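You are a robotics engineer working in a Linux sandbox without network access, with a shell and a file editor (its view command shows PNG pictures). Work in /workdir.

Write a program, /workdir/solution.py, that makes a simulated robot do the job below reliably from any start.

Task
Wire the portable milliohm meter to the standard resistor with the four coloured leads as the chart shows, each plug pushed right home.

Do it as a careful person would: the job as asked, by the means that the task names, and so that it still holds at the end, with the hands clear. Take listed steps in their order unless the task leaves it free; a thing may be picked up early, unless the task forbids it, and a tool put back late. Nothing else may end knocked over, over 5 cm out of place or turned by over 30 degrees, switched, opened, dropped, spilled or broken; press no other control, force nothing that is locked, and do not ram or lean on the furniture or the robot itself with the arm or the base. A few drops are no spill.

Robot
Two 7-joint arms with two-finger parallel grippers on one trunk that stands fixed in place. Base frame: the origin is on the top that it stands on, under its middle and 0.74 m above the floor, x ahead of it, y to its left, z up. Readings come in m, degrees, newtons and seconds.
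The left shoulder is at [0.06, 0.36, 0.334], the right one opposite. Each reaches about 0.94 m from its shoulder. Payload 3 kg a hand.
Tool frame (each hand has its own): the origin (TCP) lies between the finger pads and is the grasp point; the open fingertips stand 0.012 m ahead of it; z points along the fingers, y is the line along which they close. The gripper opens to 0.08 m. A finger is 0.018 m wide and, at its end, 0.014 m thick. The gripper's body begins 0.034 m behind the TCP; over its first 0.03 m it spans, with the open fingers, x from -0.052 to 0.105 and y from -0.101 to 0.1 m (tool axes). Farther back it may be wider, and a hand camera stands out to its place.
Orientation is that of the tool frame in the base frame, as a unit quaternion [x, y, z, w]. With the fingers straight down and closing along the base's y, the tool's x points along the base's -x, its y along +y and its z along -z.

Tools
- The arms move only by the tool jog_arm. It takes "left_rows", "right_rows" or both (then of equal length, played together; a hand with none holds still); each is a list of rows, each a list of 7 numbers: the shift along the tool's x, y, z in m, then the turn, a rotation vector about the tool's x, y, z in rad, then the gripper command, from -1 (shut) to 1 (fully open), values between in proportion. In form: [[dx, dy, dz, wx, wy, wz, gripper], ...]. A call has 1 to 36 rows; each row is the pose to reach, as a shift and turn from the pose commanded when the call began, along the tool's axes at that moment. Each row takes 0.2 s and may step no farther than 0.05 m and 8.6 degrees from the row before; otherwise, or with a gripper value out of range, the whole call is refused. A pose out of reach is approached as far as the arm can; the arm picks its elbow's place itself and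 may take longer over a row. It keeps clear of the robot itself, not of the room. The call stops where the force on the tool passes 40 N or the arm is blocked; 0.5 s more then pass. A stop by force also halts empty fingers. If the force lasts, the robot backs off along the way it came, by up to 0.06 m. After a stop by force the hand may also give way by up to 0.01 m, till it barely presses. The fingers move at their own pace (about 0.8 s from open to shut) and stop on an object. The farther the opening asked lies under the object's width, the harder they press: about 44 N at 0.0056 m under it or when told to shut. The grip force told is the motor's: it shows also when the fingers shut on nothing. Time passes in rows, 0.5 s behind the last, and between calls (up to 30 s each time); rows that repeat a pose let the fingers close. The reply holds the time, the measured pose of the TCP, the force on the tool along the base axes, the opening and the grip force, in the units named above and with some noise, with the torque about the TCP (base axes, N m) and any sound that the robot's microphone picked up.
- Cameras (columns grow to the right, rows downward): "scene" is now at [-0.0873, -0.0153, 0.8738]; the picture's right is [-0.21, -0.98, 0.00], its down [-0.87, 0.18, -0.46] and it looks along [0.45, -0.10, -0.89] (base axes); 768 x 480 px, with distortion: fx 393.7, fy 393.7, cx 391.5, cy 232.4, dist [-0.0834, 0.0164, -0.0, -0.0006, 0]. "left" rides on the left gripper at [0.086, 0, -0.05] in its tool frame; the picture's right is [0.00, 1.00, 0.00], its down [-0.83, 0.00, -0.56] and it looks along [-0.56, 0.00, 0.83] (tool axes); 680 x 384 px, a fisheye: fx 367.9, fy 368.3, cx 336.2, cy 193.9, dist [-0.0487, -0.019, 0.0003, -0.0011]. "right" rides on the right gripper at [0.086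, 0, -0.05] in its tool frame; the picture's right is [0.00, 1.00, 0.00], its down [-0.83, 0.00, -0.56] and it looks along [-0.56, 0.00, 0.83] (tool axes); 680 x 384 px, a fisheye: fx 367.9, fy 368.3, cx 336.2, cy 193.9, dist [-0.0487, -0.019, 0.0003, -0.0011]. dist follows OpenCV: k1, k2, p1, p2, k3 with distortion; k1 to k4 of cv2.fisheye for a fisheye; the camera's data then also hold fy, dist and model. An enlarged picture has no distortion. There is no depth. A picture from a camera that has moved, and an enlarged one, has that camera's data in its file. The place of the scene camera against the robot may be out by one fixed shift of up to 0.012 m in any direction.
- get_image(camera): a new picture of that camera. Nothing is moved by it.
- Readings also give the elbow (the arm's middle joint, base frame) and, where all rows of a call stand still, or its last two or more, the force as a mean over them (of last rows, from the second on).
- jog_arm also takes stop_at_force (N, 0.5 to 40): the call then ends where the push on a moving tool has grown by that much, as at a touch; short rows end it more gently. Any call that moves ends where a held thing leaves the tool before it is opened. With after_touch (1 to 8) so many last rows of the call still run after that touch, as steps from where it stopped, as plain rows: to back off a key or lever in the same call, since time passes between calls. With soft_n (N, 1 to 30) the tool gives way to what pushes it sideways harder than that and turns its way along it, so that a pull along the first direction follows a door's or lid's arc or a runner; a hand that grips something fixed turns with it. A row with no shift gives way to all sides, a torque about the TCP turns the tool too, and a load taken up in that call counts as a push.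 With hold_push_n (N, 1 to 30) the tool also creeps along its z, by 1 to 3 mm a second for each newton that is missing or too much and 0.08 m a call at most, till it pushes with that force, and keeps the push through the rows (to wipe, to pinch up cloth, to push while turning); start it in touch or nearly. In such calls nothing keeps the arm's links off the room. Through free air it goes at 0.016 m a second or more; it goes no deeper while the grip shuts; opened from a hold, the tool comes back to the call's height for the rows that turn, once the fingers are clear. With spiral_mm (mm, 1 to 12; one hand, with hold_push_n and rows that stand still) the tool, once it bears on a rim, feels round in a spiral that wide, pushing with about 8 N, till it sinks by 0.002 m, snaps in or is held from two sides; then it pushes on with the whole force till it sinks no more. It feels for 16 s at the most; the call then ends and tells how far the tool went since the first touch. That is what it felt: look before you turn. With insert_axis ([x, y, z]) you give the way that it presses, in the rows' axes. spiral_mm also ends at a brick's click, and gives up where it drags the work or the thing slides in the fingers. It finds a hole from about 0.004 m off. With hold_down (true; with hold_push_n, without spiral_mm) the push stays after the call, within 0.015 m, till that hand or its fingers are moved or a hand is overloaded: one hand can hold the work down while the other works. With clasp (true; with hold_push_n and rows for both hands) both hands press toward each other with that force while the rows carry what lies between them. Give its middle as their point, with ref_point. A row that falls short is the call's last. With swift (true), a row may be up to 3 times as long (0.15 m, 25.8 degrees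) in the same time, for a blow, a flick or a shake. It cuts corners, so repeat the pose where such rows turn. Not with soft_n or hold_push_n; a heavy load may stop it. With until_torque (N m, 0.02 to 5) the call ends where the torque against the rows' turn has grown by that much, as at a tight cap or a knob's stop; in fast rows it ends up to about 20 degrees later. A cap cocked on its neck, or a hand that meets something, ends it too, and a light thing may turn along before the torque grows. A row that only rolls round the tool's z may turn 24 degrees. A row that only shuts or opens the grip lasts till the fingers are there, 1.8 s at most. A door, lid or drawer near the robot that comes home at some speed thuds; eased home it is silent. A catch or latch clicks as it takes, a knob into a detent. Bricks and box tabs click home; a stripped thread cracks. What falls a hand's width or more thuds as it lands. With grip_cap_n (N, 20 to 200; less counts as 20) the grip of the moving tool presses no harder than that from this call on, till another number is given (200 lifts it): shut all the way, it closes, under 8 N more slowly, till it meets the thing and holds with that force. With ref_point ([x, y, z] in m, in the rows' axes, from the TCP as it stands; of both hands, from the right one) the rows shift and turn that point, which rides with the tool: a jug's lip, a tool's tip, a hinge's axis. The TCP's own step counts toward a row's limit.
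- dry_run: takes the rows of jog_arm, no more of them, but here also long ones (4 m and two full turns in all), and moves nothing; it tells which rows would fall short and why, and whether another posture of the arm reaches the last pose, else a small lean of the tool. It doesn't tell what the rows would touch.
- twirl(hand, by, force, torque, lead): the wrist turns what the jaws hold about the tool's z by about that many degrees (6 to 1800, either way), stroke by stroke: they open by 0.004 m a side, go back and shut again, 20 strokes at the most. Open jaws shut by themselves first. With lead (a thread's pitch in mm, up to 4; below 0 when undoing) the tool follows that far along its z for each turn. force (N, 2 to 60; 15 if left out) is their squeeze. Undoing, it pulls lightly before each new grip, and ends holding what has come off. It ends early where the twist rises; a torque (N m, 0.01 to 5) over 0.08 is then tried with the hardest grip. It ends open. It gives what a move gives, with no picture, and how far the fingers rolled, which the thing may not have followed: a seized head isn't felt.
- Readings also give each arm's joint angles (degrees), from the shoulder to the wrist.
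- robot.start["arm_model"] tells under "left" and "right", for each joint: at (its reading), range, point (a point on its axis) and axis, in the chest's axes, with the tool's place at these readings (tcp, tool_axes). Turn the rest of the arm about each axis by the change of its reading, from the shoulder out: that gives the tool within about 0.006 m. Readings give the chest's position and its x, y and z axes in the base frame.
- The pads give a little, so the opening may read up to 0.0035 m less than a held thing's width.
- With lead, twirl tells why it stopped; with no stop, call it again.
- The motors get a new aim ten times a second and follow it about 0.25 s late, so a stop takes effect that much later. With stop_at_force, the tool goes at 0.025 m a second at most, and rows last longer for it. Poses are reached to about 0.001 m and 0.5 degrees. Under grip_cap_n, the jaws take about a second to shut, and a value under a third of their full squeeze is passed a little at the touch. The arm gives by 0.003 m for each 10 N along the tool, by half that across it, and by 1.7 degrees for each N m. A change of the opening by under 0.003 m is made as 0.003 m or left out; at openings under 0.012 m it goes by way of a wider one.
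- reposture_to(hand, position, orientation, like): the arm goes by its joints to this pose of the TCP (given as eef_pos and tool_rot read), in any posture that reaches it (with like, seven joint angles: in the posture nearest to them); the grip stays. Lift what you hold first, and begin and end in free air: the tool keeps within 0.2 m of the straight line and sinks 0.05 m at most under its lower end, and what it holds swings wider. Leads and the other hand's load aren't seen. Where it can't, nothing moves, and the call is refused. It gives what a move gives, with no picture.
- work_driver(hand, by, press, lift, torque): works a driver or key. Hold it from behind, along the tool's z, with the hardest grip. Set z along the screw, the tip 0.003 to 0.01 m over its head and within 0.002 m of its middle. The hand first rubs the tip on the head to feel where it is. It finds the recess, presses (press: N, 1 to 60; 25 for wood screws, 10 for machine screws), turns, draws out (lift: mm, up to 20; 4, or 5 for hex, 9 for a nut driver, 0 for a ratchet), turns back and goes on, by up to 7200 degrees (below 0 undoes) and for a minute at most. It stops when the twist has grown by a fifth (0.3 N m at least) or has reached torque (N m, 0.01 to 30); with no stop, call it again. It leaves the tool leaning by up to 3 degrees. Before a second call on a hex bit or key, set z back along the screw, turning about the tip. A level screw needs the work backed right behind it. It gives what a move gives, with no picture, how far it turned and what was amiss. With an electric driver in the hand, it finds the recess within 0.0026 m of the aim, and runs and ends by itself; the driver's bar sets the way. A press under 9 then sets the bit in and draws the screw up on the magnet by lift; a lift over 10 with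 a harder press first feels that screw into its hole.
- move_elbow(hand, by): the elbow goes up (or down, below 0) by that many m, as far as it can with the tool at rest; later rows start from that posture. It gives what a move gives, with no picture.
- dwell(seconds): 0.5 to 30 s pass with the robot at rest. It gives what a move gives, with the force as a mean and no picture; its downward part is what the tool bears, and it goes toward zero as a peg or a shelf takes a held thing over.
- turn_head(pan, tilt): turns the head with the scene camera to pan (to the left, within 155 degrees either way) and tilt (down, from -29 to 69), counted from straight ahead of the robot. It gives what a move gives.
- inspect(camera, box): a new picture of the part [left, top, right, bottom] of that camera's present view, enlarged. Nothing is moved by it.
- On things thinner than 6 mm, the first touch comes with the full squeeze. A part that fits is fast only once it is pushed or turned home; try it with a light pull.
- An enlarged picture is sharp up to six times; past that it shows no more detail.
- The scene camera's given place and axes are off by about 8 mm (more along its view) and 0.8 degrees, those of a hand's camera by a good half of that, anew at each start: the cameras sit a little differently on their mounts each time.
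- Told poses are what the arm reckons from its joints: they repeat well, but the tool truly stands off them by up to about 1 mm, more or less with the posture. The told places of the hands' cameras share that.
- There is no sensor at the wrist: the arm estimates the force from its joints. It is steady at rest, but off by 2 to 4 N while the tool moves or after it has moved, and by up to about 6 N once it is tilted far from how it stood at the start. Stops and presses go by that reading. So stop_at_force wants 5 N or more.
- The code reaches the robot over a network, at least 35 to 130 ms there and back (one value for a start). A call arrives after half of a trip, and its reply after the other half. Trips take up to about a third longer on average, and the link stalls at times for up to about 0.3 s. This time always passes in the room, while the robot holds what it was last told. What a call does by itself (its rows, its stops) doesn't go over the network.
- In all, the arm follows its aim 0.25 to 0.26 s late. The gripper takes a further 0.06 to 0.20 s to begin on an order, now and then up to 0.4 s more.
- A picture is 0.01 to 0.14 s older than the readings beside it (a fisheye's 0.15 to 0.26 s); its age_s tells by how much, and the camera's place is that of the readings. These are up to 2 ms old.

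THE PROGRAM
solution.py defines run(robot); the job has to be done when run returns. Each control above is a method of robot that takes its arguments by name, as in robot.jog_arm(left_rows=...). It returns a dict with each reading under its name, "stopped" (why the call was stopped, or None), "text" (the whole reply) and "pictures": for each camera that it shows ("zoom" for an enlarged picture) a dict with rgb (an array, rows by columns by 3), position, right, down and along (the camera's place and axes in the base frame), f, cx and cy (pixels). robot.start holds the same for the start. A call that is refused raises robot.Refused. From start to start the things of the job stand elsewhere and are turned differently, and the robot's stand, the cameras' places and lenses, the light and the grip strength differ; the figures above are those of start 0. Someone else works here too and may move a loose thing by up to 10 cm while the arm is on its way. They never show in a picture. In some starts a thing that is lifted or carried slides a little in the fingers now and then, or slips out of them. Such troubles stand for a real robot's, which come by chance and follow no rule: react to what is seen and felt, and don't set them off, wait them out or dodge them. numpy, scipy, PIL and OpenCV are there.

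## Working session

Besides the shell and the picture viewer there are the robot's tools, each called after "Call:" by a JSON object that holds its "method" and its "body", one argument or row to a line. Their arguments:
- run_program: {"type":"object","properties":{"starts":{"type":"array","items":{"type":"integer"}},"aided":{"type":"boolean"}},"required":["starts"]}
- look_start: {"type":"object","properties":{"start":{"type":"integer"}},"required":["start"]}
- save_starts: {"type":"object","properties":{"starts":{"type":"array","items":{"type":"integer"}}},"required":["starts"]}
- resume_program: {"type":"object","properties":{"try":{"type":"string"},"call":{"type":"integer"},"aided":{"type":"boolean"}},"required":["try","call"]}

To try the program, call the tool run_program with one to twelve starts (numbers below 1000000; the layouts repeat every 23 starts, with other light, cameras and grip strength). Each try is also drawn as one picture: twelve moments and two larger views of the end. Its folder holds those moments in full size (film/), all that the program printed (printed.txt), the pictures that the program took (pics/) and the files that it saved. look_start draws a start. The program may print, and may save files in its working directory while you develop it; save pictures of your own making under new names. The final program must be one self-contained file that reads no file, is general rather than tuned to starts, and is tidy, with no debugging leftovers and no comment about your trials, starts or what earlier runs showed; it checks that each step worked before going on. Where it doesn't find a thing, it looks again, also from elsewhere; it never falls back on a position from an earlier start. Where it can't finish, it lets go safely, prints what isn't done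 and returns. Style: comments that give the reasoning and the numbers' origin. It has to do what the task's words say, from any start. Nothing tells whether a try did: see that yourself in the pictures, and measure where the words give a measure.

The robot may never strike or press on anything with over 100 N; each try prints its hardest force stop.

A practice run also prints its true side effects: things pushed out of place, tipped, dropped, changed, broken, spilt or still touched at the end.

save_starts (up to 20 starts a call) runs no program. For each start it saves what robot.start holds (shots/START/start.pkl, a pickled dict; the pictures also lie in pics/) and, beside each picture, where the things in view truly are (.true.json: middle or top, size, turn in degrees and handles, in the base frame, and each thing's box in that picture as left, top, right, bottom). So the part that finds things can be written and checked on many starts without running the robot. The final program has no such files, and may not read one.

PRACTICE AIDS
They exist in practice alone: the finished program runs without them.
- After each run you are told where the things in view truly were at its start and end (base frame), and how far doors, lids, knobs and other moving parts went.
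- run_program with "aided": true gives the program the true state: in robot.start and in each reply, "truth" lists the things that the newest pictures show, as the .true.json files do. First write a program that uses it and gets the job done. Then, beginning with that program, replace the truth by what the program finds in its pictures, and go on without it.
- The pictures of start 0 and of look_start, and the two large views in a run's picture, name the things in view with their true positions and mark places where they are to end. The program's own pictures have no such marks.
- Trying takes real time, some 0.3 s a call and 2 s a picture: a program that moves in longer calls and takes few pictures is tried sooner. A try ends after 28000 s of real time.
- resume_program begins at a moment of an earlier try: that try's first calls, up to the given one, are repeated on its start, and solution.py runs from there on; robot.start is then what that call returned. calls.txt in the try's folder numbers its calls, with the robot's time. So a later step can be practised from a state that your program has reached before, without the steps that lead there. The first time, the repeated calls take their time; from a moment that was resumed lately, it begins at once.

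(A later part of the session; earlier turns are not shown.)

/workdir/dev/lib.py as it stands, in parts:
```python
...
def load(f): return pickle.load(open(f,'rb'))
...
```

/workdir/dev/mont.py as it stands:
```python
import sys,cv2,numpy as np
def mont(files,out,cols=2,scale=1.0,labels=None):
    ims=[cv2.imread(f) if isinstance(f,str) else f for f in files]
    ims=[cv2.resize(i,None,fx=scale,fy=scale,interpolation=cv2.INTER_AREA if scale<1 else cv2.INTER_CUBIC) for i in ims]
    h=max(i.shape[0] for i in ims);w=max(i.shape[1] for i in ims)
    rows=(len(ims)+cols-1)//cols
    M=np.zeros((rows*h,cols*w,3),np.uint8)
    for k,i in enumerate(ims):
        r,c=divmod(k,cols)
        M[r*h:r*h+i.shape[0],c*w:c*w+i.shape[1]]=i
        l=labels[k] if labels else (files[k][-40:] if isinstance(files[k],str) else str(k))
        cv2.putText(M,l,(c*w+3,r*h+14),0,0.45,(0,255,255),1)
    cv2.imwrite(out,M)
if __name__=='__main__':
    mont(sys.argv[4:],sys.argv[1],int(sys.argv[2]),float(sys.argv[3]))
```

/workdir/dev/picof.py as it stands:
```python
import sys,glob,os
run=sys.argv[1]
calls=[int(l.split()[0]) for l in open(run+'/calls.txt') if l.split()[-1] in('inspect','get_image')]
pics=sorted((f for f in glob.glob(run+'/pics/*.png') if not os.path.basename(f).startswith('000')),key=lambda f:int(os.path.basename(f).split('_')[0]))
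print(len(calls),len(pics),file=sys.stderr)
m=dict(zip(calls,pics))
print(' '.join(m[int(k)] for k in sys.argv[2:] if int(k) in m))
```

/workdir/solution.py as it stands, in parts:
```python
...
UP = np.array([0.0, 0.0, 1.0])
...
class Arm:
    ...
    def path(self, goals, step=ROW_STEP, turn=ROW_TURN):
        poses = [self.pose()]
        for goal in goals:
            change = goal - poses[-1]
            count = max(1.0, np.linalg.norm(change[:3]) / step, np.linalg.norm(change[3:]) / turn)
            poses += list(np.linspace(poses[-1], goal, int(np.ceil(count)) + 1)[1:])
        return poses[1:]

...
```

```bash
cd /workdir; sed -n 1060,1581p solution.py
```

```text
        raise Setback("the meter and the resistor were not found")

    def calibrate(self, arm):
        """Finds the error of an arm's camera, and gives the panels' poses as that arm sees them."""
        view, bench = self.find_kit(arm)
        middle = bench.middle()
        views = [view]
        for pose in (viewpoint(middle, 0.24, -90.0 * arm.sign, 10.0),
                     viewpoint(middle, 0.20, -180.0 * arm.sign, 0.0),
                     np.array([*(middle + (0.06, 0.0, 0.13)), -180.0 * arm.sign, -39.0])):
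            if arm.reaches(arm.roomy(pose)):
                arm.move(arm.roomy(pose))
                views.append(arm.look())
        bench.travel(arm, shifted(arm.pose(), 0.12 * UP))
        self.rest(arm)
        sightings = []
        for view in views:
            pairs = [(name, view.project(place)) for place, _ in find_collars(view, middle, (0.09, 0.22))
                     for name in SOCKETS if np.linalg.norm(place - bench.socket(name)) < 0.021]
            if pairs:
                sightings.append((view.picture, *zip(*pairs)))
        arm.mount, panels = calibrate(sightings, bench.panels)
        return panels

    def check_kit(self, colour):
        """Looks for a panel that has moved and for plugs that have come out. The camera goes straight
        above each socket of that lead, so that any cord which runs over one shows on its collar."""
        arm = self.nearest_arm(np.mean([self.bench.socket(name) for name in CHART[colour]], 0))
        self.rest(self.other(arm))
        arm.opening = FULL_OPENING
        for name, go in zip(CHART[colour], (arm.swing, arm.move)):
            panel = SOCKETS[name][0]
            go(arm.roomy(pose_with(CAMERA_PLACE, self.bench.socket(name) + 0.32 * UP, 0.0, 48.0)))
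            view = arm.look(on_panel(self.bench.panels[panel], (0.0, 0.0)), 0.17)
            self.bench.follow(view, panel)
            self.bench.seated -= self.bench.bare_sockets(view, panel)
            self.crossings[name] = covered_spots(view, self.bench.socket(name))
        self.not_home &= self.bench.seated

    # ------------------------------------------------------------------------ taking up a plug

    def survey(self, sign, x, turn):
        """Three views of the bench to the left of the board (sign 1), to its right, or of the kit (0).
        With the hand turned inward by 90 degrees, the pictures' long side runs along x."""
        middle = np.array([x, self.bench.beside_board(sign, 0.2), 0.0])
        arm = self.arms[int(middle[1] < 0.0)]
        yaw = -turn * arm.sign
        self.rest(self.other(arm))
        arm.opening = FULL_OPENING
        views = []
        for way, offset, tilt in ((0.0, 0.05, 52.0), (90.0, 0.07, 42.0), (-90.0, 0.07, 42.0)):
            pose = arm.roomy(viewpoint(middle + offset * heading(yaw + way), 0.42, yaw, tilt))
            (arm.move if views else arm.swing)(pose)
            views.append(arm.look())
        return views, middle

    def is_loose(self, plug):
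        """Tells a loose plug from one in its socket, and from marks on the panels' walls. One that
        lies on a known top is set to that top's height, which is surer than the measured one."""
        lying = self.bench.height(plug.middle) + BODY_HALF_WIDTH
        if abs(plug.middle[2] - lying) < 0.0105:
            plug.middle[2] = lying
        return plug.middle[2] >= lying and all(np.linalg.norm((plug.middle - self.bench.socket(name))[:2]) > 0.025
                                               for name in self.bench.seated)

    def grasp_options(self, target, loose):
        """The ways to take a plug or a piece of cord, as (cost, target, grasp)."""
        others = [plug for plug in loose if plug is not target]
        to_ends = [plug.middle - target.middle for plug in others if plug.colour == target.colour]
        options = []
        for grasp in all_grasps(self.arms):
            if isinstance(target, Cord):
                if grasp.fits_socket or grasp.off_body:
                    continue
                # A cord is the last resort. It is best taken near its plug, with the whole fingertips.
                cost = 9 + 20 * min(map(np.linalg.norm, to_ends), default=0.2) + grasp.tilt / 10
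            else:
                # A doubtful find that does not lie on the bench top is seldom a plug.
                cost = 12 * (target.score < SURE_SCORE and target.middle[2] > BOARD_HEIGHT)
            if grasp.is_open(self.bench, target, 0.003, others):
                cost += sum(3 + 2 * (grasp.tilt == tried.tilt) for place, tried in self.failed_grasps
                            if np.linalg.norm(place - target.middle) < 0.02)
                cost += 4.5 * (grasp.arm is not self.nearest_arm(target.middle))
                options.append((cost + grasp.cost(target) + 8 * (1 - target.score), target, grasp))
        return options

    def search(self, colour):
        """Searches the bench for a lead's loose end. Gives the ways to take it or its cord, best first."""
        signs = sorted((1, -1, 0), key=lambda sign: sign != self.sides.get(colour))
        options, sure = [], set()
        for (x, turn), sign in itertools.product(((0.31, 0.0), (0.38, 90.0), (0.22, 0.0)), signs):
            if colour in sure and sign != self.sides[colour]:
                continue
            try:
                views, middle = self.survey(sign, x, turn)
            except Setback:
                continue
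            loose = [plug for any_colour in CHART for plug in locate_plugs(views, any_colour, middle, (0.28, 0.33))
                     if self.is_loose(plug)]
            self.surveys[sign] = views, loose
            sure = {plug.colour for plug in loose if plug.score > SURE_SCORE}
            self.sides.update(dict.fromkeys(sure, sign))
            plugs = [plug for plug in loose if plug.colour == colour][:len(self.bench.free(CHART[colour]))]
            for target in plugs + locate_cords(views, colour, middle, (0.28, 0.33)):
                options += self.grasp_options(target, loose)
            if colour in sure and options:
                break
        return sorted(options, key=lambda option: option[0])

    def approach(self, colour):
        """Brings a hand over a lead's loose end, or failing that over its cord."""
        for _, target, grasp in self.search(colour)[:8]:
            arm, pose = grasp.arm, grasp.pose(target)
            self.rest(self.other(arm))
            arm.opening = grasp.opening + 0.006
            self.failed_grasps.append((target.middle, grasp))
            self.bench.travel(arm, pose)
            if arm.reaches(shifted(pose, 0.04 * UP), pose):
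                # Not all that stands on and round the bench is known, so the hand feels its way down.
                if arm.feel(shifted(pose, 0.04 * UP), 15.0, 0.02):
                    raise Setback(f"something stands over the {colour} lead")
                return target, grasp
        raise Setback(f"the {colour} lead could not be reached")

    def look_closely(self, arm, plug):
        view = arm.look(plug.middle, 0.05)
        for near in spot_plugs(view, plug.colour, plug.middle, (0.04, 0.04), plug.middle[2]):
            if np.linalg.norm(near.middle - plug.middle) < 0.015 and near.axis @ plug.axis > 0.9:
                return max((fit_plug(view, guess, UP, 0.005, 12.0) for guess in (near, near.on_edge())),
                           key=lambda fit: fit.score)
        raise Setback(f"the {plug.colour} plug is not where it was seen")

    def take(self, target, grasp):
        arm, pose = grasp.arm, grasp.pose(target)
        arm.opening = grasp.opening
        arm.move(shifted(pose, 0.018 * UP), step=0.01)
        arm.feel(pose, 8.0)
        # Fingers that stand on a cord stop 3 mm short, and still take the plug.
        if arm.pose()[2] > pose[2] + (0.0035 if grasp.fits_socket else 0.007):
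            raise Setback(f"something is in the way at the {target.colour} lead")
        if not grasp.has_caught(target, arm.grip(0.0)):
            arm.grip(GRASP_OPENING)
            raise Setback(f"the fingers did not close on the {target.colour} lead alone")
        self.failed_grasps.pop()
        self.in_hand = target, grasp

    def tow(self, cord, grasp):
        """Draws a plug that no finger gets beside into the open, by its cord. The cord is let fall
        from low down; laid down, it would coil round the fingers."""
        arm = grasp.arm
        self.take(cord, grasp)
        side = self.nearest_arm(cord.middle).sign
        way = (self.bench.kit[0] + 0.08, self.bench.beside_board(side, 0.2)) - cord.middle[:2]
        # Little slack is sure to be left toward a plug that is in its socket.
        pull = np.append(way * min(1.0, 0.08 / np.linalg.norm(way)), 0.12)
        arm.feel(shifted(arm.pose(), pull), 10.0, 0.02)
        arm.grip(2 * GRASP_OPENING)
        self.in_hand = None
        self.lift(arm)

    def drawback(self, place):
        """How badly a plug would lie there: out of reach, by other plugs or the arm's foot, or off the bare bench."""
        arm = self.nearest_arm(place.middle)
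        views, loose = self.surveys.get(arm.sign, ((), ()))
        patch = level_grid(place.middle, (0.06, 0.04), 0.002, PIN_RADIUS, yaw_of(place.axis))
        bare = max((view.sample(patch, np.maximum(colour_map(view, "blue"), colour_map(view, place.colour))).mean()
                    for view in views), default=0.0)
        shunned = self.awkward_places + [plug.middle for plug in loose if plug.colour != place.colour]
        crowding = sum(ramp(np.linalg.norm(other - place.middle), 0.12, 0.03) for other in shunned)
        crowding += 2 * ramp(np.linalg.norm((arm.base - place.middle)[:2]), 0.24, 0.14)
        # Once it is let go, the cord may turn the plug by up to 40 degrees.
        blocked = sum(not Grasp(arm, turn).is_open(self.bench, place, 0.02) for turn in range(-40, 41, 20))
        return blocked + 3 * crowding + 20 * (1 - bare)

    def parking_places(self, colour, near):
        """Where a plug could lie in the open, best first, within its cord's length (0.49 m) of its socket.
        The slack is to bulge away from the robot: a pin that points away from the shoulder is out of reach."""
        seated = self.bench.seated.intersection(CHART[colour])
        anchor = min((self.bench.socket(name) * (1, 1, 0) for name in seated or CHART[colour]),
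                     key=lambda socket: np.linalg.norm(socket - near))
        places = [Plug(colour, anchor + distance * heading(sign * bearing) + BODY_HALF_WIDTH * UP,
                       level_axes(heading(sign * (bearing + 35.0))))
                  for bearing in (70, 55, 85, 100) for distance in (0.35, 0.31, 0.38) for sign in (1, -1)]
        return sorted(places, key=lambda place: self.drawback(place) + 5 * np.linalg.norm(place.middle - near))

    def lay_down(self):
        target, grasp = self.in_hand
        arm = grasp.arm
        straight = Grasp(arm, grasp.turn - grasp.skew, grasp.tilt, grasp.off_body)
        self.rest(self.other(arm))
        for place in self.parking_places(target.colour, target.middle):
            pose = shifted(straight.pose(place), 0.003 * UP)
            if straight.is_open(self.bench, place, 0.01):
                self.bench.travel(arm, pose)
                if arm.reaches(pose):
                    if not arm.feel(shifted(pose, 0.02 * UP), 15.0, 0.02):
                        arm.feel(pose, 6.0)
                    break
        self.let_go(arm)
        self.lift(arm)

    def let_go(self, arm):
        """Opens the fingers and draws them back along their length."""
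        self.in_hand = None
        arm.grip(0.022)
        arm.move(drawn_back(arm.pose(), 0.04))

    def pick(self, colour):
        """Takes a plug so that it fits a socket; one that lies badly for that is moved first.
        Gives the arm, and the plug in its tool frame."""
        for _ in range(4):
            target, grasp = self.approach(colour)
            arm = grasp.arm
            if isinstance(target, Cord):
                self.tow(target, grasp)
                continue
            self.take(self.look_closely(arm, target), grasp)
            if grasp.fits_socket:
                held = grasp.holding(colour)
                return arm, held.on_edge() if arm.reading("width") > WIDEST_FLAT else held
            self.awkward_places.append(target.middle)
            self.lay_down()
        raise Setback(f"the {colour} plug does not come to lie where it can be taken")

    # ------------------------------------------------------------------------ plugging in

    def carry_first(self, arm, colour, end):
        """Carries a lead's first plug. The lead is lifted right off the bench, where it comes free of
        the others and untwists; its second plug is then set down in the open. It is lifted well in
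        from the bench's edge, since a lead that lies across it comes along for a while."""
        start = arm.pose()
        place = self.parking_places(colour, start[:3])[0]
        # The cord arches out of the plug, and hangs 8 cm from the TCP.
        over = np.array([*(place.tip - 0.08 * heading(end[3]))[:2], HANGING_HEIGHT, end[3], 0.0])
        inward = self.bench.kit[0], self.bench.beside_board(arm.sign, 0.2)
        self.bench.travel(arm, shifted(start, TRAVEL_HEIGHT * UP),
                          np.array([*inward, HANGING_HEIGHT, 0.7 * start[3] + 0.3 * end[3], 10.0]))
        self.bench.travel(arm, over)
        # Touching down stops the plug's swing; the cord is then paid out the way it is to lie.
        arm.move(shifted(over, -0.11 * UP), step=0.02)
        self.bench.travel(arm, shifted(over, -0.22 * place.axis - 0.2 * UP), end)

    def carry_second(self, arm, colour, socket, twin, end):
        """Carries a lead's second plug. High behind the first one, the cord comes off the panels and
        cannot wind round the fingers. Coming down in front of the board then leaves the slack there,
        clear of the sockets."""
        lean = arm.easy_yaw(socket, 180.0), BEST_TILT - 90.0
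        self.bench.travel(arm, np.array([twin[0] + 0.05, twin[1], 0.39, *lean]))
        slack = (socket + twin) / 2 + SLACK_REACH * np.sign(socket[1] - twin[1]) * unit(np.cross(UP, socket - twin))
        if any(np.hypot(*(slack - either.base)[:2]) < FOOT_ROOM for either in self.arms):
            self.carry_behind(arm, colour, socket, twin, end)
            return
        # The hand itself stays 0.17 m inward of the feet, and off the mast.
        front, inward = max(self.bench.kit[0] - SLACK_REACH, 0.15), abs(arm.base[1]) - 0.17
        high, low = np.clip(twin[1] + np.multiply((0.25, 0.7), socket[1] - twin[1]), -inward, inward)
        self.bench.travel(arm, np.array([front, high, 0.35, *lean]), np.array([front, low, TRAVEL_HEIGHT, *lean]), end)

    def carry_behind(self, arm, colour, socket, twin, end):
        """Draws the slack round the back of the panels, where in front it would lie against an arm's foot."""
        # A loop that goes astray hangs down to the board before the panels, or stands 0.17 m high
        # before the first plug. Each window is given by its middle and half its size.
        front = self.bench.kit[0] - PANEL_HALF["meter"][0] - 0.045
        windows = [((front, (socket[1] + twin[1]) / 2, BOARD_HEIGHT), (0.05, 0.13)),
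                   ((front, twin[1], 0.17), (0.05, 0.075))]
        middle = np.mean([place for place, _ in windows], 0)
        before = self.overview(middle)
        onward = np.sign(socket[1] - twin[1])
        stops = [(twin[0] + 0.17, twin[1] + 0.03 * onward, 0.30),
                 (socket[0] + 0.175, socket[1] + 0.07 * onward, 0.14),
                 (socket[0] + 0.085, socket[1] + 0.09 * onward, 0.16)]
        self.bench.travel(arm, *[np.append(stop, arm.pose()[3:]) for stop in stops], end, height=0.14)
        # With the pin 2 cm over the panel, the cord lies as it will stay.
        arm.move(end, shifted(end, -0.035 * UP), step=0.012)
        after = self.overview(middle)
        astray = max(new_cord_length(before, after, colour, *window) for window in windows)
        # A twisted cord springs out by a loop of 0.1 m or more. Laid down again, its plug rolls and frees
        # the twist. Half of the tries are kept for the plugging itself.
        if astray > 0.05 and self.setbacks[colour] < MOST_SETBACKS / 2:
            raise Setback(f"the {colour} cord would come to lie against the robot")

    def overview(self, middle):
        """The bench round middle from the scene camera, which is never turned."""
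        return View(enlarge(self.robot, "scene", View(self.robot.start["pictures"]["scene"]), middle, 0.2))

    def watch_post(self, watcher, target, twin):
        """From where the idle hand sees a plug at target from the side, against the plain bench and
        not in line with its twin."""
        backdrop = self.bench.beside_board(-watcher.sign, 0.24)
        tilt = 90.0 + CAMERA_DOWN_TILT - np.degrees(np.arctan2(target[2], abs(backdrop - target[1])))
        for slant, distance in sorted(itertools.product((0, 10, 20, 30), (0.30, 0.38, 0.46)),
                                      key=lambda pair: pair[0] + 150 * pair[1]):
            pose = viewpoint(target, distance, watcher.sign * (90.0 - slant), tilt)
            if (watcher.stretch(pose) > 0.27 and not watcher.is_cramped(pose)
                    and self.bench.clearance(pose, 0.02) > 0.03
                    and abs((twin - target) @ tool_axes(pose)[:, 1]) > 0.02):
                break
        return pose

    def take_aim(self, arm, held, name):
        """Measures how the plug now sits in the fingers, and where its socket is. Gives both, or
        None if either is hidden. Each camera is trusted across its line of sight only."""
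        arm.settle()
        pose = arm.pose()
        axes = tool_axes(pose)
        watcher = self.other(arm)
        socket = self.bench.socket(name)
        view = arm.look(socket, 0.035)
        own = self.bench.sockets_seen(view, socket, 0.03)
        collar, share = fit_collar(view, socket + own.get(name, 0.0))
        if share > 0.4:
            own[name] = collar - socket
            if not is_bare(view, collar):
                self.crossings[name] = covered_spots(view, collar)
        view = watcher.look(socket + [(0.0, 0.05, 0.0), (0.0, -0.05, 0.0), (0.05, 0.0, 0.0)], 0.025)
        across = self.bench.sockets_seen(view, socket, 0.13)
        guess = turned_in_hand(held, 5.0).out_of(pose[:3], axes)
        view = watcher.look(guess.middle, 0.04)
        if across:
            # The watcher sees the plug as far off as it sees the nearest socket.
            view.origin -= across[min(across, key=lambda other: np.linalg.norm(self.bench.socket(other) - socket))]
        seen = fit_plug(view, guess, axes[:, 1], 0.008, 25.0)
        if not pin_shows(view, seen) or name not in {**own, **across}:
            return None
        return seen.into(pose[:3], axes), socket + (own.get(name, np.zeros(3)) @ axes[:, 1]) * axes[:, 1]

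    def sideways_error(self, arm, held, socket):
        """With the pin just over the socket, the hand's own camera sees both at once. Gives by how
        much the aim has to go to the side, or nothing if either is hidden."""
        view = arm.look(socket + 0.016 * UP, 0.028)
        pose = arm.pose()
        side = tool_axes(pose)[:, 1]
        plug = held.out_of(pose[:3], tool_axes(pose))
        collar, seen = fit_collar(view, socket)
        pin = fit_plug(view, plug, np.cross(plug.axis, side), 0.003, 5.0)
        return (seen > 0.4 and pin_shows(view, pin)) * (collar - socket - pin.tip + plug.tip) @ side * side

    def plough(self, arm, home, spots):
        """Pushes a cord that runs over the socket aside with the plug, its pin 2 mm clear of the panel.
        Coming straight down, the plug would pinch that cord."""
        way = np.cross(UP, np.linalg.svd(spots - spots.mean(0))[2][0])
        way *= np.copysign(1.0, way @ spots.mean(0))
        low = shifted(home, (PIN_LENGTH + 0.002) * UP)
        start, end = ([low, *itertools.takewhile(lambda pose: self.bench.clearance(pose, 0.002) > 0.0,
                                                 np.linspace(low, shifted(low, reach * way), 10))][-1]
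                      for reach in (-0.018, 0.045))
        arm.move(shifted(start, 0.05 * UP))
        if not arm.feel(start, 6.0):
            arm.feel(end, 6.0)
        arm.move(shifted(arm.pose(), 0.003 * UP), shifted(home, 0.021 * UP), step=0.008)

    def enter(self, arm, held, name, shown):
        """Sets the pin into the socket's mouth. Gives the hand's pose with the plug right home."""
        yaw = arm.easy_yaw(shown[:3], self.bench.panels[SOCKETS[name][0]][2] + 180.0)
        for hop in HOPS:
            arm.move(shown)
            aim = self.take_aim(arm, held, name)
            if aim is None:
                # A turn to and fro swings the cord out of the line of sight.
                self.bench.travel(arm, shown + (-0.03, 0.0, 0.12, -30.0 * arm.sign, 0.0), shown)
                arm.move(shifted(shown, (0.0, 0.015, 0.0)))
                aim = self.take_aim(arm, held, name)
            if aim is None:
                raise Setback(f"the {held.colour} plug or socket {name} cannot be seen")
            held, socket = aim
            # Past 51 degrees the hand's camera would meet the panel; a socket rights a plug by 6 more.
            if not 22.0 < pitch_of(held) < 57.0:
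                raise Setback(f"the {held.colour} plug has turned too far in the fingers")
            home = pose_with(held.tip, socket + hop - (PIN_LENGTH + 0.0004) * UP, yaw, -min(pitch_of(held), 51.0))
            if len(self.crossings[name]):
                self.plough(arm, home, self.crossings[name])
            else:
                arm.move(shifted(home, 0.05 * UP), shifted(home, 0.021 * UP), step=0.012)
            home = shifted(home, self.sideways_error(arm, held, socket))
            arm.move(shifted(home, 0.019 * UP))
            arm.heard_snap = False
            # On the rim the pin stops 16 mm short of home, in the mouth 10 mm.
            arm.feel(shifted(home, 0.009 * UP), 6.0, 0.0015)
            if arm.pose()[2] < home[2] + 0.013:
                return home
        raise Setback(f"the {held.colour} plug did not find socket {name}")

    def press(self, arm, name, twist=False):
        """Pushes straight down until the plug snaps in or sinks no more, then takes most of the load off."""
        pose, socket = arm.pose(), self.bench.socket(name)
        downward = (-UP @ tool_axes(pose)).tolist()
        if twist:
            pivot = (socket - pose[:3]) @ tool_axes(pose)
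            arm.jog(arm.rows([pose_with(pivot, socket, pose[3] + turn, pose[4]) for turn in TWISTS]),
                    hold_push_n=0.7 * PUSH_FORCE, insert_axis=downward)
        for _ in range(4):
            before = arm.pose()[2]
            arm.jog(np.zeros((6, 6)), hold_push_n=PUSH_FORCE, insert_axis=downward)
            if arm.heard_snap or before - arm.pose()[2] < 0.0004:
                break
        # Leaning as it does, the arm gives by about 0.2 mm for each newton.
        arm.jog(arm.rows([shifted(arm.pose(), 0.00021 * max(arm.reading("contact_force")[2] - 3.0, 0.0) * UP)]))

    def push_home(self, arm, colour, name, home):
        """Presses a plug whose pin is in the socket's mouth, until it is seen to be right home."""
        if not arm.feel(shifted(home, -0.005 * UP), 9.0, 0.002) and not arm.heard_snap:
            raise Setback(f"the {colour} plug gave way in the fingers at socket {name}")
        socket = self.bench.socket(name)
        grasp = Grasp(arm, 0.0, REGRIP_TILT)
        hold = pose_with(grasp.holding(colour).tip, socket - PIN_LENGTH * UP, home[3], REGRIP_TILT - 90.0)
        for attempt in range(5):
            self.press(arm, name, twist=attempt + arm.heard_snap > 1)
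            self.bench.seated.add(name)
            self.not_home.add(name)
            self.let_go(arm)
            arm.move(drawn_back(hold, 0.04))
            gap = gap_under(arm.look(socket + 0.024 * UP, 0.032), colour, socket)
            if gap is None and not arm.heard_snap:
                self.bench.seated.remove(name)
                raise Setback(f"the {colour} plug did not stay in socket {name}")
            if gap is None or gap < (HOME_GAP if arm.heard_snap else HOME_GAP / 3):
                self.not_home.remove(name)
                return
            # Let go, the plug has righted itself in the socket; a new grip then pushes it straight.
            arm.feel(shifted(hold, min(gap, 0.005) * UP), 10.0)
            if arm.grip(0.0) < NARROWEST_FLAT:
                raise Setback(f"the {colour} plug could not be taken again in socket {name}")
            self.in_hand = Plug(colour, socket, level_axes(-UP)), grasp
        # A plug that has not latched comes out freely. Pulling harder than this would lift the panel.
        if not arm.feel(shifted(arm.pose(), PIN_LENGTH * UP), 9.0, 0.001):
            self.bench.seated.remove(name)
            raise Setback(f"the {colour} plug does not go home in socket {name}")
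        self.press(arm, name, twist=True)
        self.let_go(arm)

    def withdraw(self, arm):
        """Lifts the hand higher than a cord between two sockets reaches. One that has caught on it
        would drag the panels along, so the hand feels for that, and tips it off."""
        start = arm.pose()
        for turn in (0.0, 45.0, -45.0, 90.0, -90.0):
            if not arm.feel(shifted(arm.pose(), (CORD_REACH - arm.pose()[2]) * UP), 8.0, 0.02):
                return
            arm.opening = FULL_OPENING
            arm.move(np.array([*start[:2], TRAVEL_HEIGHT - 0.04, start[3] + turn, 0.0]))
        raise Entangled(f"a cord has caught on the {arm.side} hand")

    def connect(self, colour):
        """Puts one more plug of that lead into its socket."""
        self.check_kit(colour)
        arm, held = self.pick(colour)
        name, twin = sorted(CHART[colour], key=lambda name: (
            name in self.bench.seated, abs(self.bench.socket(name)[1] - arm.pose()[1])))
        watcher = self.other(arm)
        stage = self.bench.socket(name) + 0.085 * UP
        post = self.watch_post(watcher, stage, self.bench.socket(twin))
        shown = pose_with(held.middle, stage, arm.easy_yaw(stage, post[3] + 90.0 * watcher.sign), -pitch_of(held))
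        if twin in self.bench.seated:
            self.carry_second(arm, colour, self.bench.socket(name), self.bench.socket(twin), shown)
        else:
            self.carry_first(arm, colour, shown)
        arm.move(shown)
        watcher.opening = FULL_OPENING
        watcher.swing(post)
        self.push_home(arm, colour, name, self.enter(arm, held, name, shown))
        self.withdraw(arm)

    # ------------------------------------------------------------------------ seeing it through

    def attempt(self, step, *arguments):
        """Runs a step and tells whether it worked."""
        try:
            step(*arguments)
        except self.troubles as trouble:
            print(f"Setback: {trouble}")
            return False
        return True

    def lift(self, arm):
        arm.move(shifted(arm.pose(), 0.025 * UP), step=0.005)
        self.bench.travel(arm, shifted(arm.pose(), max(0.28 - arm.pose()[2], 0.0) * UP))

    def clear_hands(self):
        """After a setback: lifts both hands, and lays down what one of them still holds."""
        for arm in self.arms:
            if arm.reading("width") < THINNEST_CORD:
                arm.opening = GRASP_OPENING
            self.attempt(self.lift, arm)
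        if self.in_hand:
            arm = self.in_hand[1].arm
            if arm.opening == 0.0 and not self.attempt(self.lay_down):
                self.attempt(self.let_go, arm)
            self.in_hand = None

    def unfinished(self):
        return [colour for colour in ORDER if self.bench is None or self.bench.free(CHART[colour])]

    def wire(self):
        in_a_row = dict.fromkeys(ORDER, 0)
        while True:
            colours = [colour for colour in self.unfinished() if self.setbacks[colour] < MOST_SETBACKS]
            if not colours:
                return
            # A lead that gives trouble thrice waits for the next, which may be what lies in its way.
            colour = min(colours, key=lambda colour: (len(self.bench.free(IN_FRONT.get(colour, ()))),
                                                      in_a_row[colour] // 3))
            if self.attempt(self.connect, colour):
                in_a_row = dict.fromkeys(ORDER, 0)
            else:
                in_a_row[colour] += 1
                self.setbacks[colour] += 1
                self.clear_hands()
            if not self.unfinished():
                self.attempt(self.check_kit, colour)


def run(robot):
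    job = Job(robot)
    try:
        if job.attempt(job.prepare) or job.attempt(job.prepare):
            job.wire()
        for arm in job.arms:
            job.attempt(job.rest, arm)
    except Entangled as trouble:
        print(f"Not done: {trouble}.")
    for colour in job.unfinished():
        print("Not done: the {} lead does not join {} and {}.".format(colour, *CHART[colour]))
    for name in sorted(job.not_home):
        print(f"Not done: the plug in socket {name} was not seen to be right home.")
```

```bash
cd /workdir; tail -120 runs/039_start999/calls.txt | awk '{printf "%s | ", $0} END {print ""}'; ls runs/039_start999/pics | grep png | tail -30 | tr '\n' ' '; ls runs/039_start999/film
```

```text
556 897.3 s dwell | 557 897.4 s inspect | 558 898.9 s jog_arm | 559 901.5 s reposture_to | 560 902.6 s jog_arm | 561 903.7 s dwell | 562 903.8 s get_image | 563 905.2 s jog_arm | 564 906.2 s dwell | 565 906.3 s get_image | 566 907.7 s jog_arm | 567 908.8 s dwell | 568 908.8 s get_image | 569 912.4 s jog_arm | 570 912.4 s dry_run | 571 919.2 s jog_arm | 572 920.2 s dwell | 573 920.3 s inspect | 574 921.6 s jog_arm | 575 922.9 s jog_arm | 576 924.1 s jog_arm | 577 928.2 s jog_arm | 578 928.3 s dry_run | 579 935.7 s jog_arm | 580 937.1 s jog_arm | 581 939.2 s jog_arm | 582 940.0 s jog_arm | 583 941.5 s jog_arm | 584 943.5 s jog_arm | 585 945.7 s reposture_to | 586 946.9 s jog_arm | 587 947.9 s dwell | 588 948.0 s get_image | 589 949.3 s jog_arm | 590 950.4 s dwell | 591 950.4 s get_image | 592 952.0 s jog_arm | 593 953.0 s dwell | 594 953.1 s get_image | 595 958.9 s jog_arm | 596 958.9 s dry_run | 597 966.0 s jog_arm | 598 967.0 s dwell | 599 967.1 s inspect | 600 968.4 s jog_arm | 601 969.7 s jog_arm | 602 970.9 s jog_arm | 603 973.9 s jog_arm | 604 974.0 s dry_run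 | 605 981.5 s jog_arm | 606 982.9 s jog_arm | 607 984.0 s jog_arm | 608 984.8 s jog_arm | 609 986.4 s jog_arm | 610 988.2 s jog_arm | 611 991.0 s reposture_to | 612 992.1 s jog_arm | 613 993.2 s dwell | 614 993.2 s get_image | 615 994.4 s jog_arm | 616 995.5 s dwell | 617 995.5 s get_image | 618 997.7 s jog_arm | 619 998.7 s dwell | 620 998.8 s get_image | 621 1004.1 s jog_arm | 622 1004.2 s dry_run | 623 1011.5 s jog_arm | 624 1012.6 s dwell | 625 1012.6 s inspect | 626 1013.9 s jog_arm | 627 1015.2 s jog_arm | 628 1016.6 s jog_arm | 629 1021.2 s jog_arm | 630 1025.1 s jog_arm | 631 1025.9 s jog_arm | 632 1027.7 s reposture_to | 633 1028.6 s jog_arm | 634 1029.4 s jog_arm | 635 1030.5 s dwell | 636 1030.5 s inspect | 637 1031.6 s dwell | 638 1031.7 s inspect | 639 1031.9 s inspect | 640 1033.5 s jog_arm | 641 1034.5 s dwell | 642 1034.6 s inspect | 643 1035.4 s jog_arm | 644 1037.2 s jog_arm | 645 1038.3 s jog_arm | 646 1039.3 s dwell | 647 1039.4 s inspect | 648 1039.5 s inspect | 649 1039.7 s inspect | 650 1041.3 s jog_arm | 651 1042.4 s dwell | 652 1042.5 s inspect | 653 1043.3 s jog_arm | 654 1045.3 s jog_arm | 655 1047.1 s jog_arm | 656 1048.9 s jog_arm | 657 1049.7 s jog_arm | 658 1051.2 s jog_arm | 659 1052.0 s jog_arm | 660 1053.1 s jog_arm | 661 1054.1 s dwell | 662 1054.2 s inspect | 663 1063.7 s jog_arm | 664 1064.7 s jog_arm | 665 1066.5 s reposture_to | 666 1068.4 s jog_arm | 667 1073.0 s reposture_to | 668 1074.0 s dwell | 669 1074.1 s inspect | 670 1076.7 s jog_arm | 671 1077.7 s dwell | 672 1077.8 s inspect | 673 1079.8 s jog_arm | 674 1082.5 s reposture_to | 675 1084.8 s reposture_to | 
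584_zoom.png 586_zoom.png 587_zoom.png 590_zoom.png 600_zoom.png 606_zoom.png 609_zoom.png 615_left.png 618_left.png 621_left.png 626_zoom.png 642_left.png 645_left.png 648_left.png 653_zoom.png 668_left.png 671_left.png 675_left.png 680_zoom.png 691_zoom.png 693_zoom.png 694_zoom.png 697_zoom.png 702_zoom.png 703_zoom.png 704_zoom.png 707_zoom.png 718_zoom.png 725_zoom.png 728_zoom.png 00_0s.png
01_34s.png
02_74s.png
03_120s.png
04_178s.png
05_254s.png
06_359s.png
07_496s.png
08_689s.png
09_808s.png
10_947s.png
11_1085s.png
```

```bash
cd /workdir; cmp solution.py /tmp/solution_038.py && echo same; python3 dev/picof.py runs/039_start999 662 669 672; python3 dev/mont.py /tmp/m999.png 3 1.0 runs/039_start999/pics/718_zoom.png runs/039_start999/pics/725_zoom.png runs/039_start999/pics/728_zoom.png; cat runs/039_start999/pics/718_zoom.json
```

```text
same
runs/039_start999/pics/718_zoom.png runs/039_start999/pics/725_zoom.png runs/039_start999/pics/728_zoom.png
{"position": [0.4275, -0.1209, 0.1256], "right": [0.0024, -1.0, 0.0012], "down": [-0.4046, 0.0001, 0.9145], "along": [-0.9145, -0.0026, -0.4046], "f": 1274.7, "cx": 388.2, "cy": 141.7, "age_s": 0.231}131 131
```

View /tmp/m999.png

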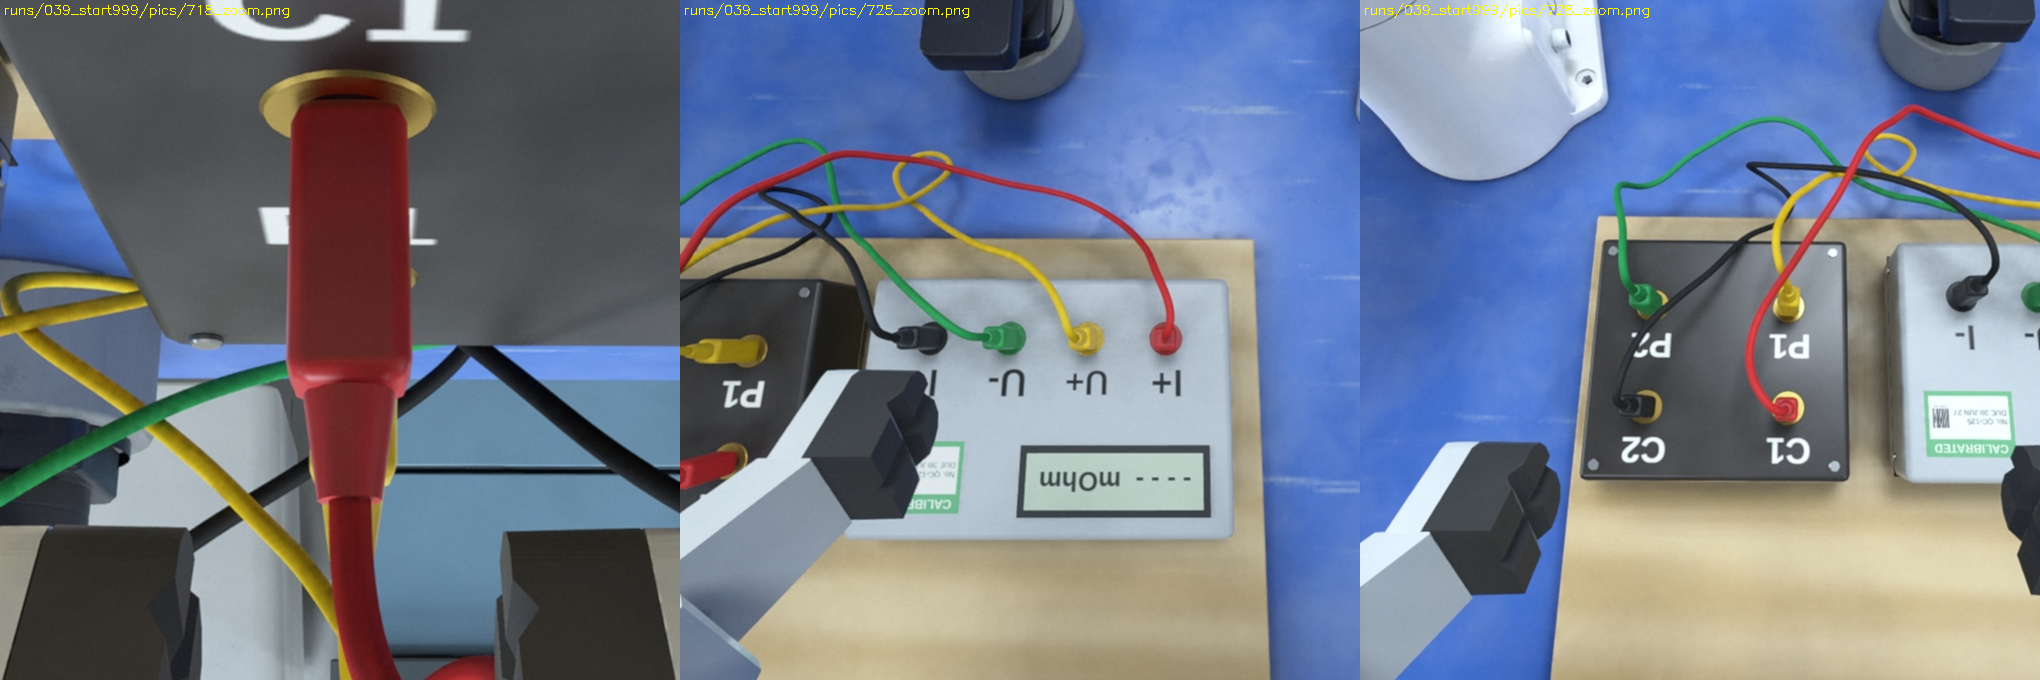

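View /workdir/runs/039_start999/pics/718_zoom.png

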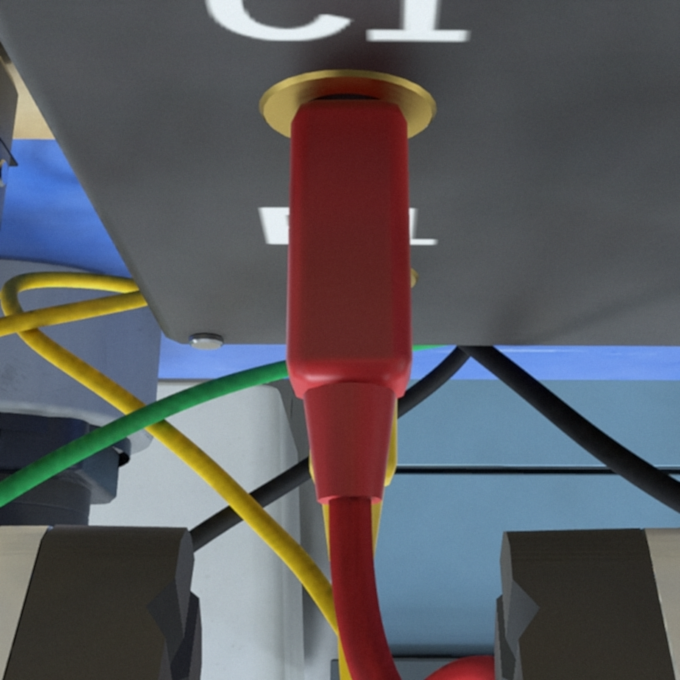

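```bash
cd /workdir; cat > /tmp/gaps.py <<'EOF'
import sys,glob,json,os
import numpy as np, cv2
from PIL import Image
sys.path.insert(0,'/workdir')
import solution as S
tiles=[]
rows=[]
for run in sorted(glob.glob('runs/038_start*')+glob.glob('runs/039_start*')):
    for j in sorted(glob.glob(run+'/pics/*_zoom.json'),key=lambda f:int(os.path.basename(f).split('_')[0])):
        d=json.load(open(j))
        if abs(d['position'][2]-0.1256)<0.006 and abs(d['along'][2]+0.4046)<0.04:
            d['rgb']=np.asarray(Image.open(j[:-5]+'.png').convert('RGB'))
            rows.append((run,j,d))
print(len(rows))
import pickle
pickle.dump(rows,open('/tmp/gaprows.pkl','wb'))
sel=[]
for run,j,d in rows:
    im=d['rgb']
    body=im[200:300,330:370].reshape(-1,3).mean(0)
    panel=im[120:180,480:600].reshape(-1,3).mean(0)
    if body[0]>2*body[1] and panel.mean()<125:
        sel.append((run,j,im))
print(len(sel))
out=[]
for run,j,im in sel:
    t=cv2.resize(im[30:170,220:480],None,fx=1.5,fy=1.5,interpolation=cv2.INTER_CUBIC).copy()
    cv2.putText(t,run.split('start')[1]+' '+os.path.basename(j)[:-10],(4,200),0,0.6,(255,255,0),2)
    out.append(t)
while len(out)%5: out.append(np.zeros_like(out[0]))
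Image.fromarray(np.vstack([np.hstack(out[i:i+5]) for i in range(0,len(out),5)])).save('/tmp/c1s.png')
EOF
python3 /tmp/gaps.py
```

```text
200
26
```

View /tmp/c1s.png

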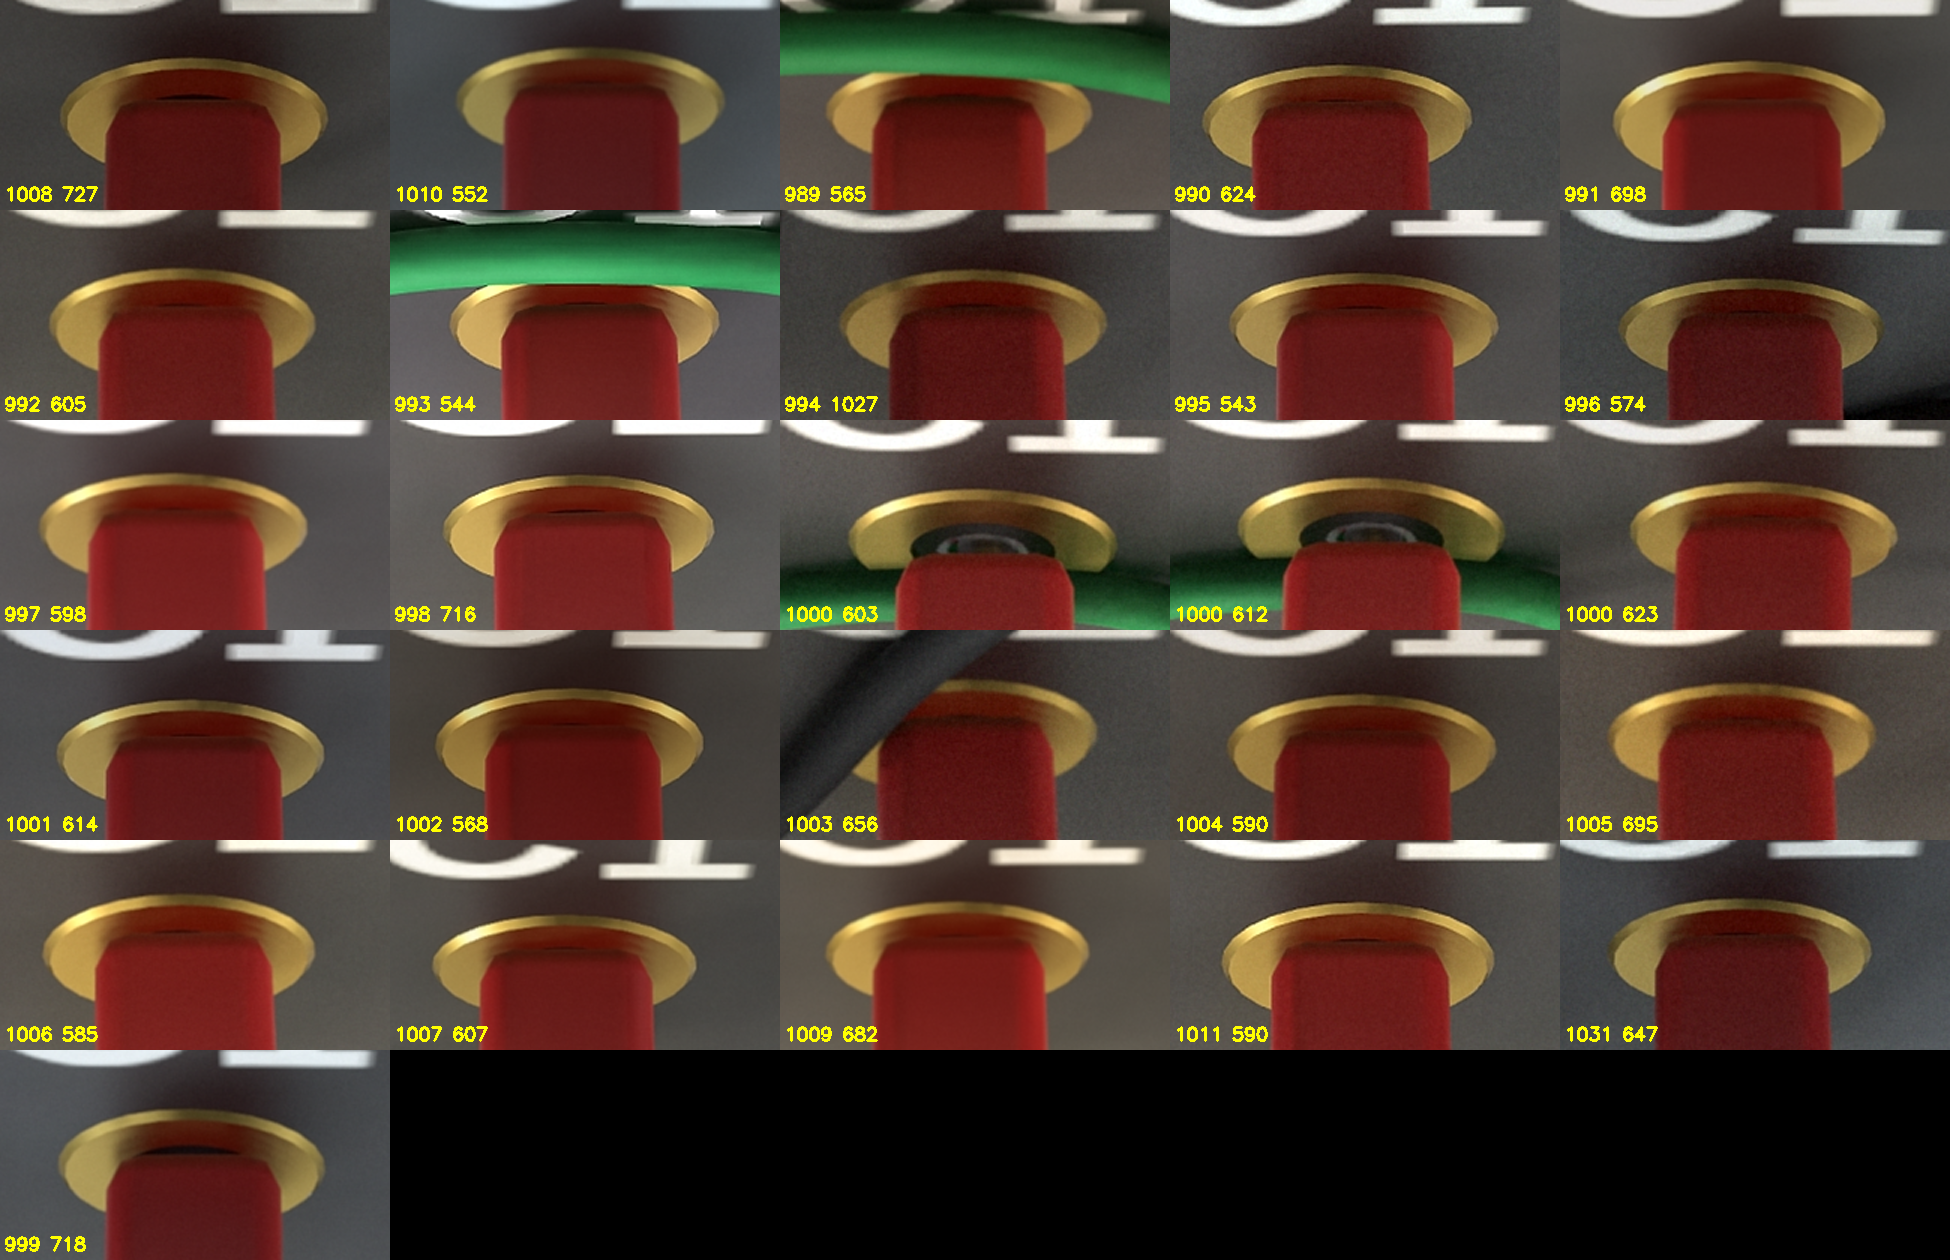

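```bash
cd /workdir; cp solution.py /workdir/dev/solution_final_038.py; python3 - <<'EOF'
src=open('/tmp/solution_038.py').read()
src+='''

def run(robot):
    print("PRESS REPLY:", robot.start["text"][:900])
    side = max(("left", "right"), key=lambda s: np.linalg.norm(robot.start[s + "_contact_force"]))
    def show(tag, r):
        print(tag, np.round(r[side + "_eef_pos"], 4), np.round(r[side + "_contact_force"], 1), r.get("stopped"),
              [l for l in r["text"].splitlines() if "sound" in l.lower() or "snap" in l.lower()])
    def up(r, dz, n, grip=-1.0, **kw):
        axes = Rotation.from_quat(r[side + "_tool_rot"]).as_matrix()
        rows = [[*map(float, (dz * (k + 1) / n * UP) @ axes), 0.0, 0.0, 0.0, grip] for k in range(n)]
        return robot.jog_arm(**{side + "_rows": rows}, **kw)
    r = robot.start
    show("pressed", r)
    r = up(r, 0.00021 * max(r[side + "_contact_force"][2] - 3.0, 0.0), 1)
    show("unloaded", r)
    for k in range(8):
        r = up(r, 0.0004, 1)
        r = robot.dwell(seconds=0.5)
        show("pull %d" % k, r)
        t = robot.get_image(camera=side)["truth"]
        print("   ", [x for x in (t if isinstance(t, list) else t.get("things", t)) if "red" in str(x)])
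        if r[side + "_contact_force"][2] < -7.0:
            break
'''
open('/workdir/solution.py','w').write(src)
EOF
python3 -c "import ast;ast.parse(open('/workdir/solution.py').read())" && echo ok
```

```text
ok
```

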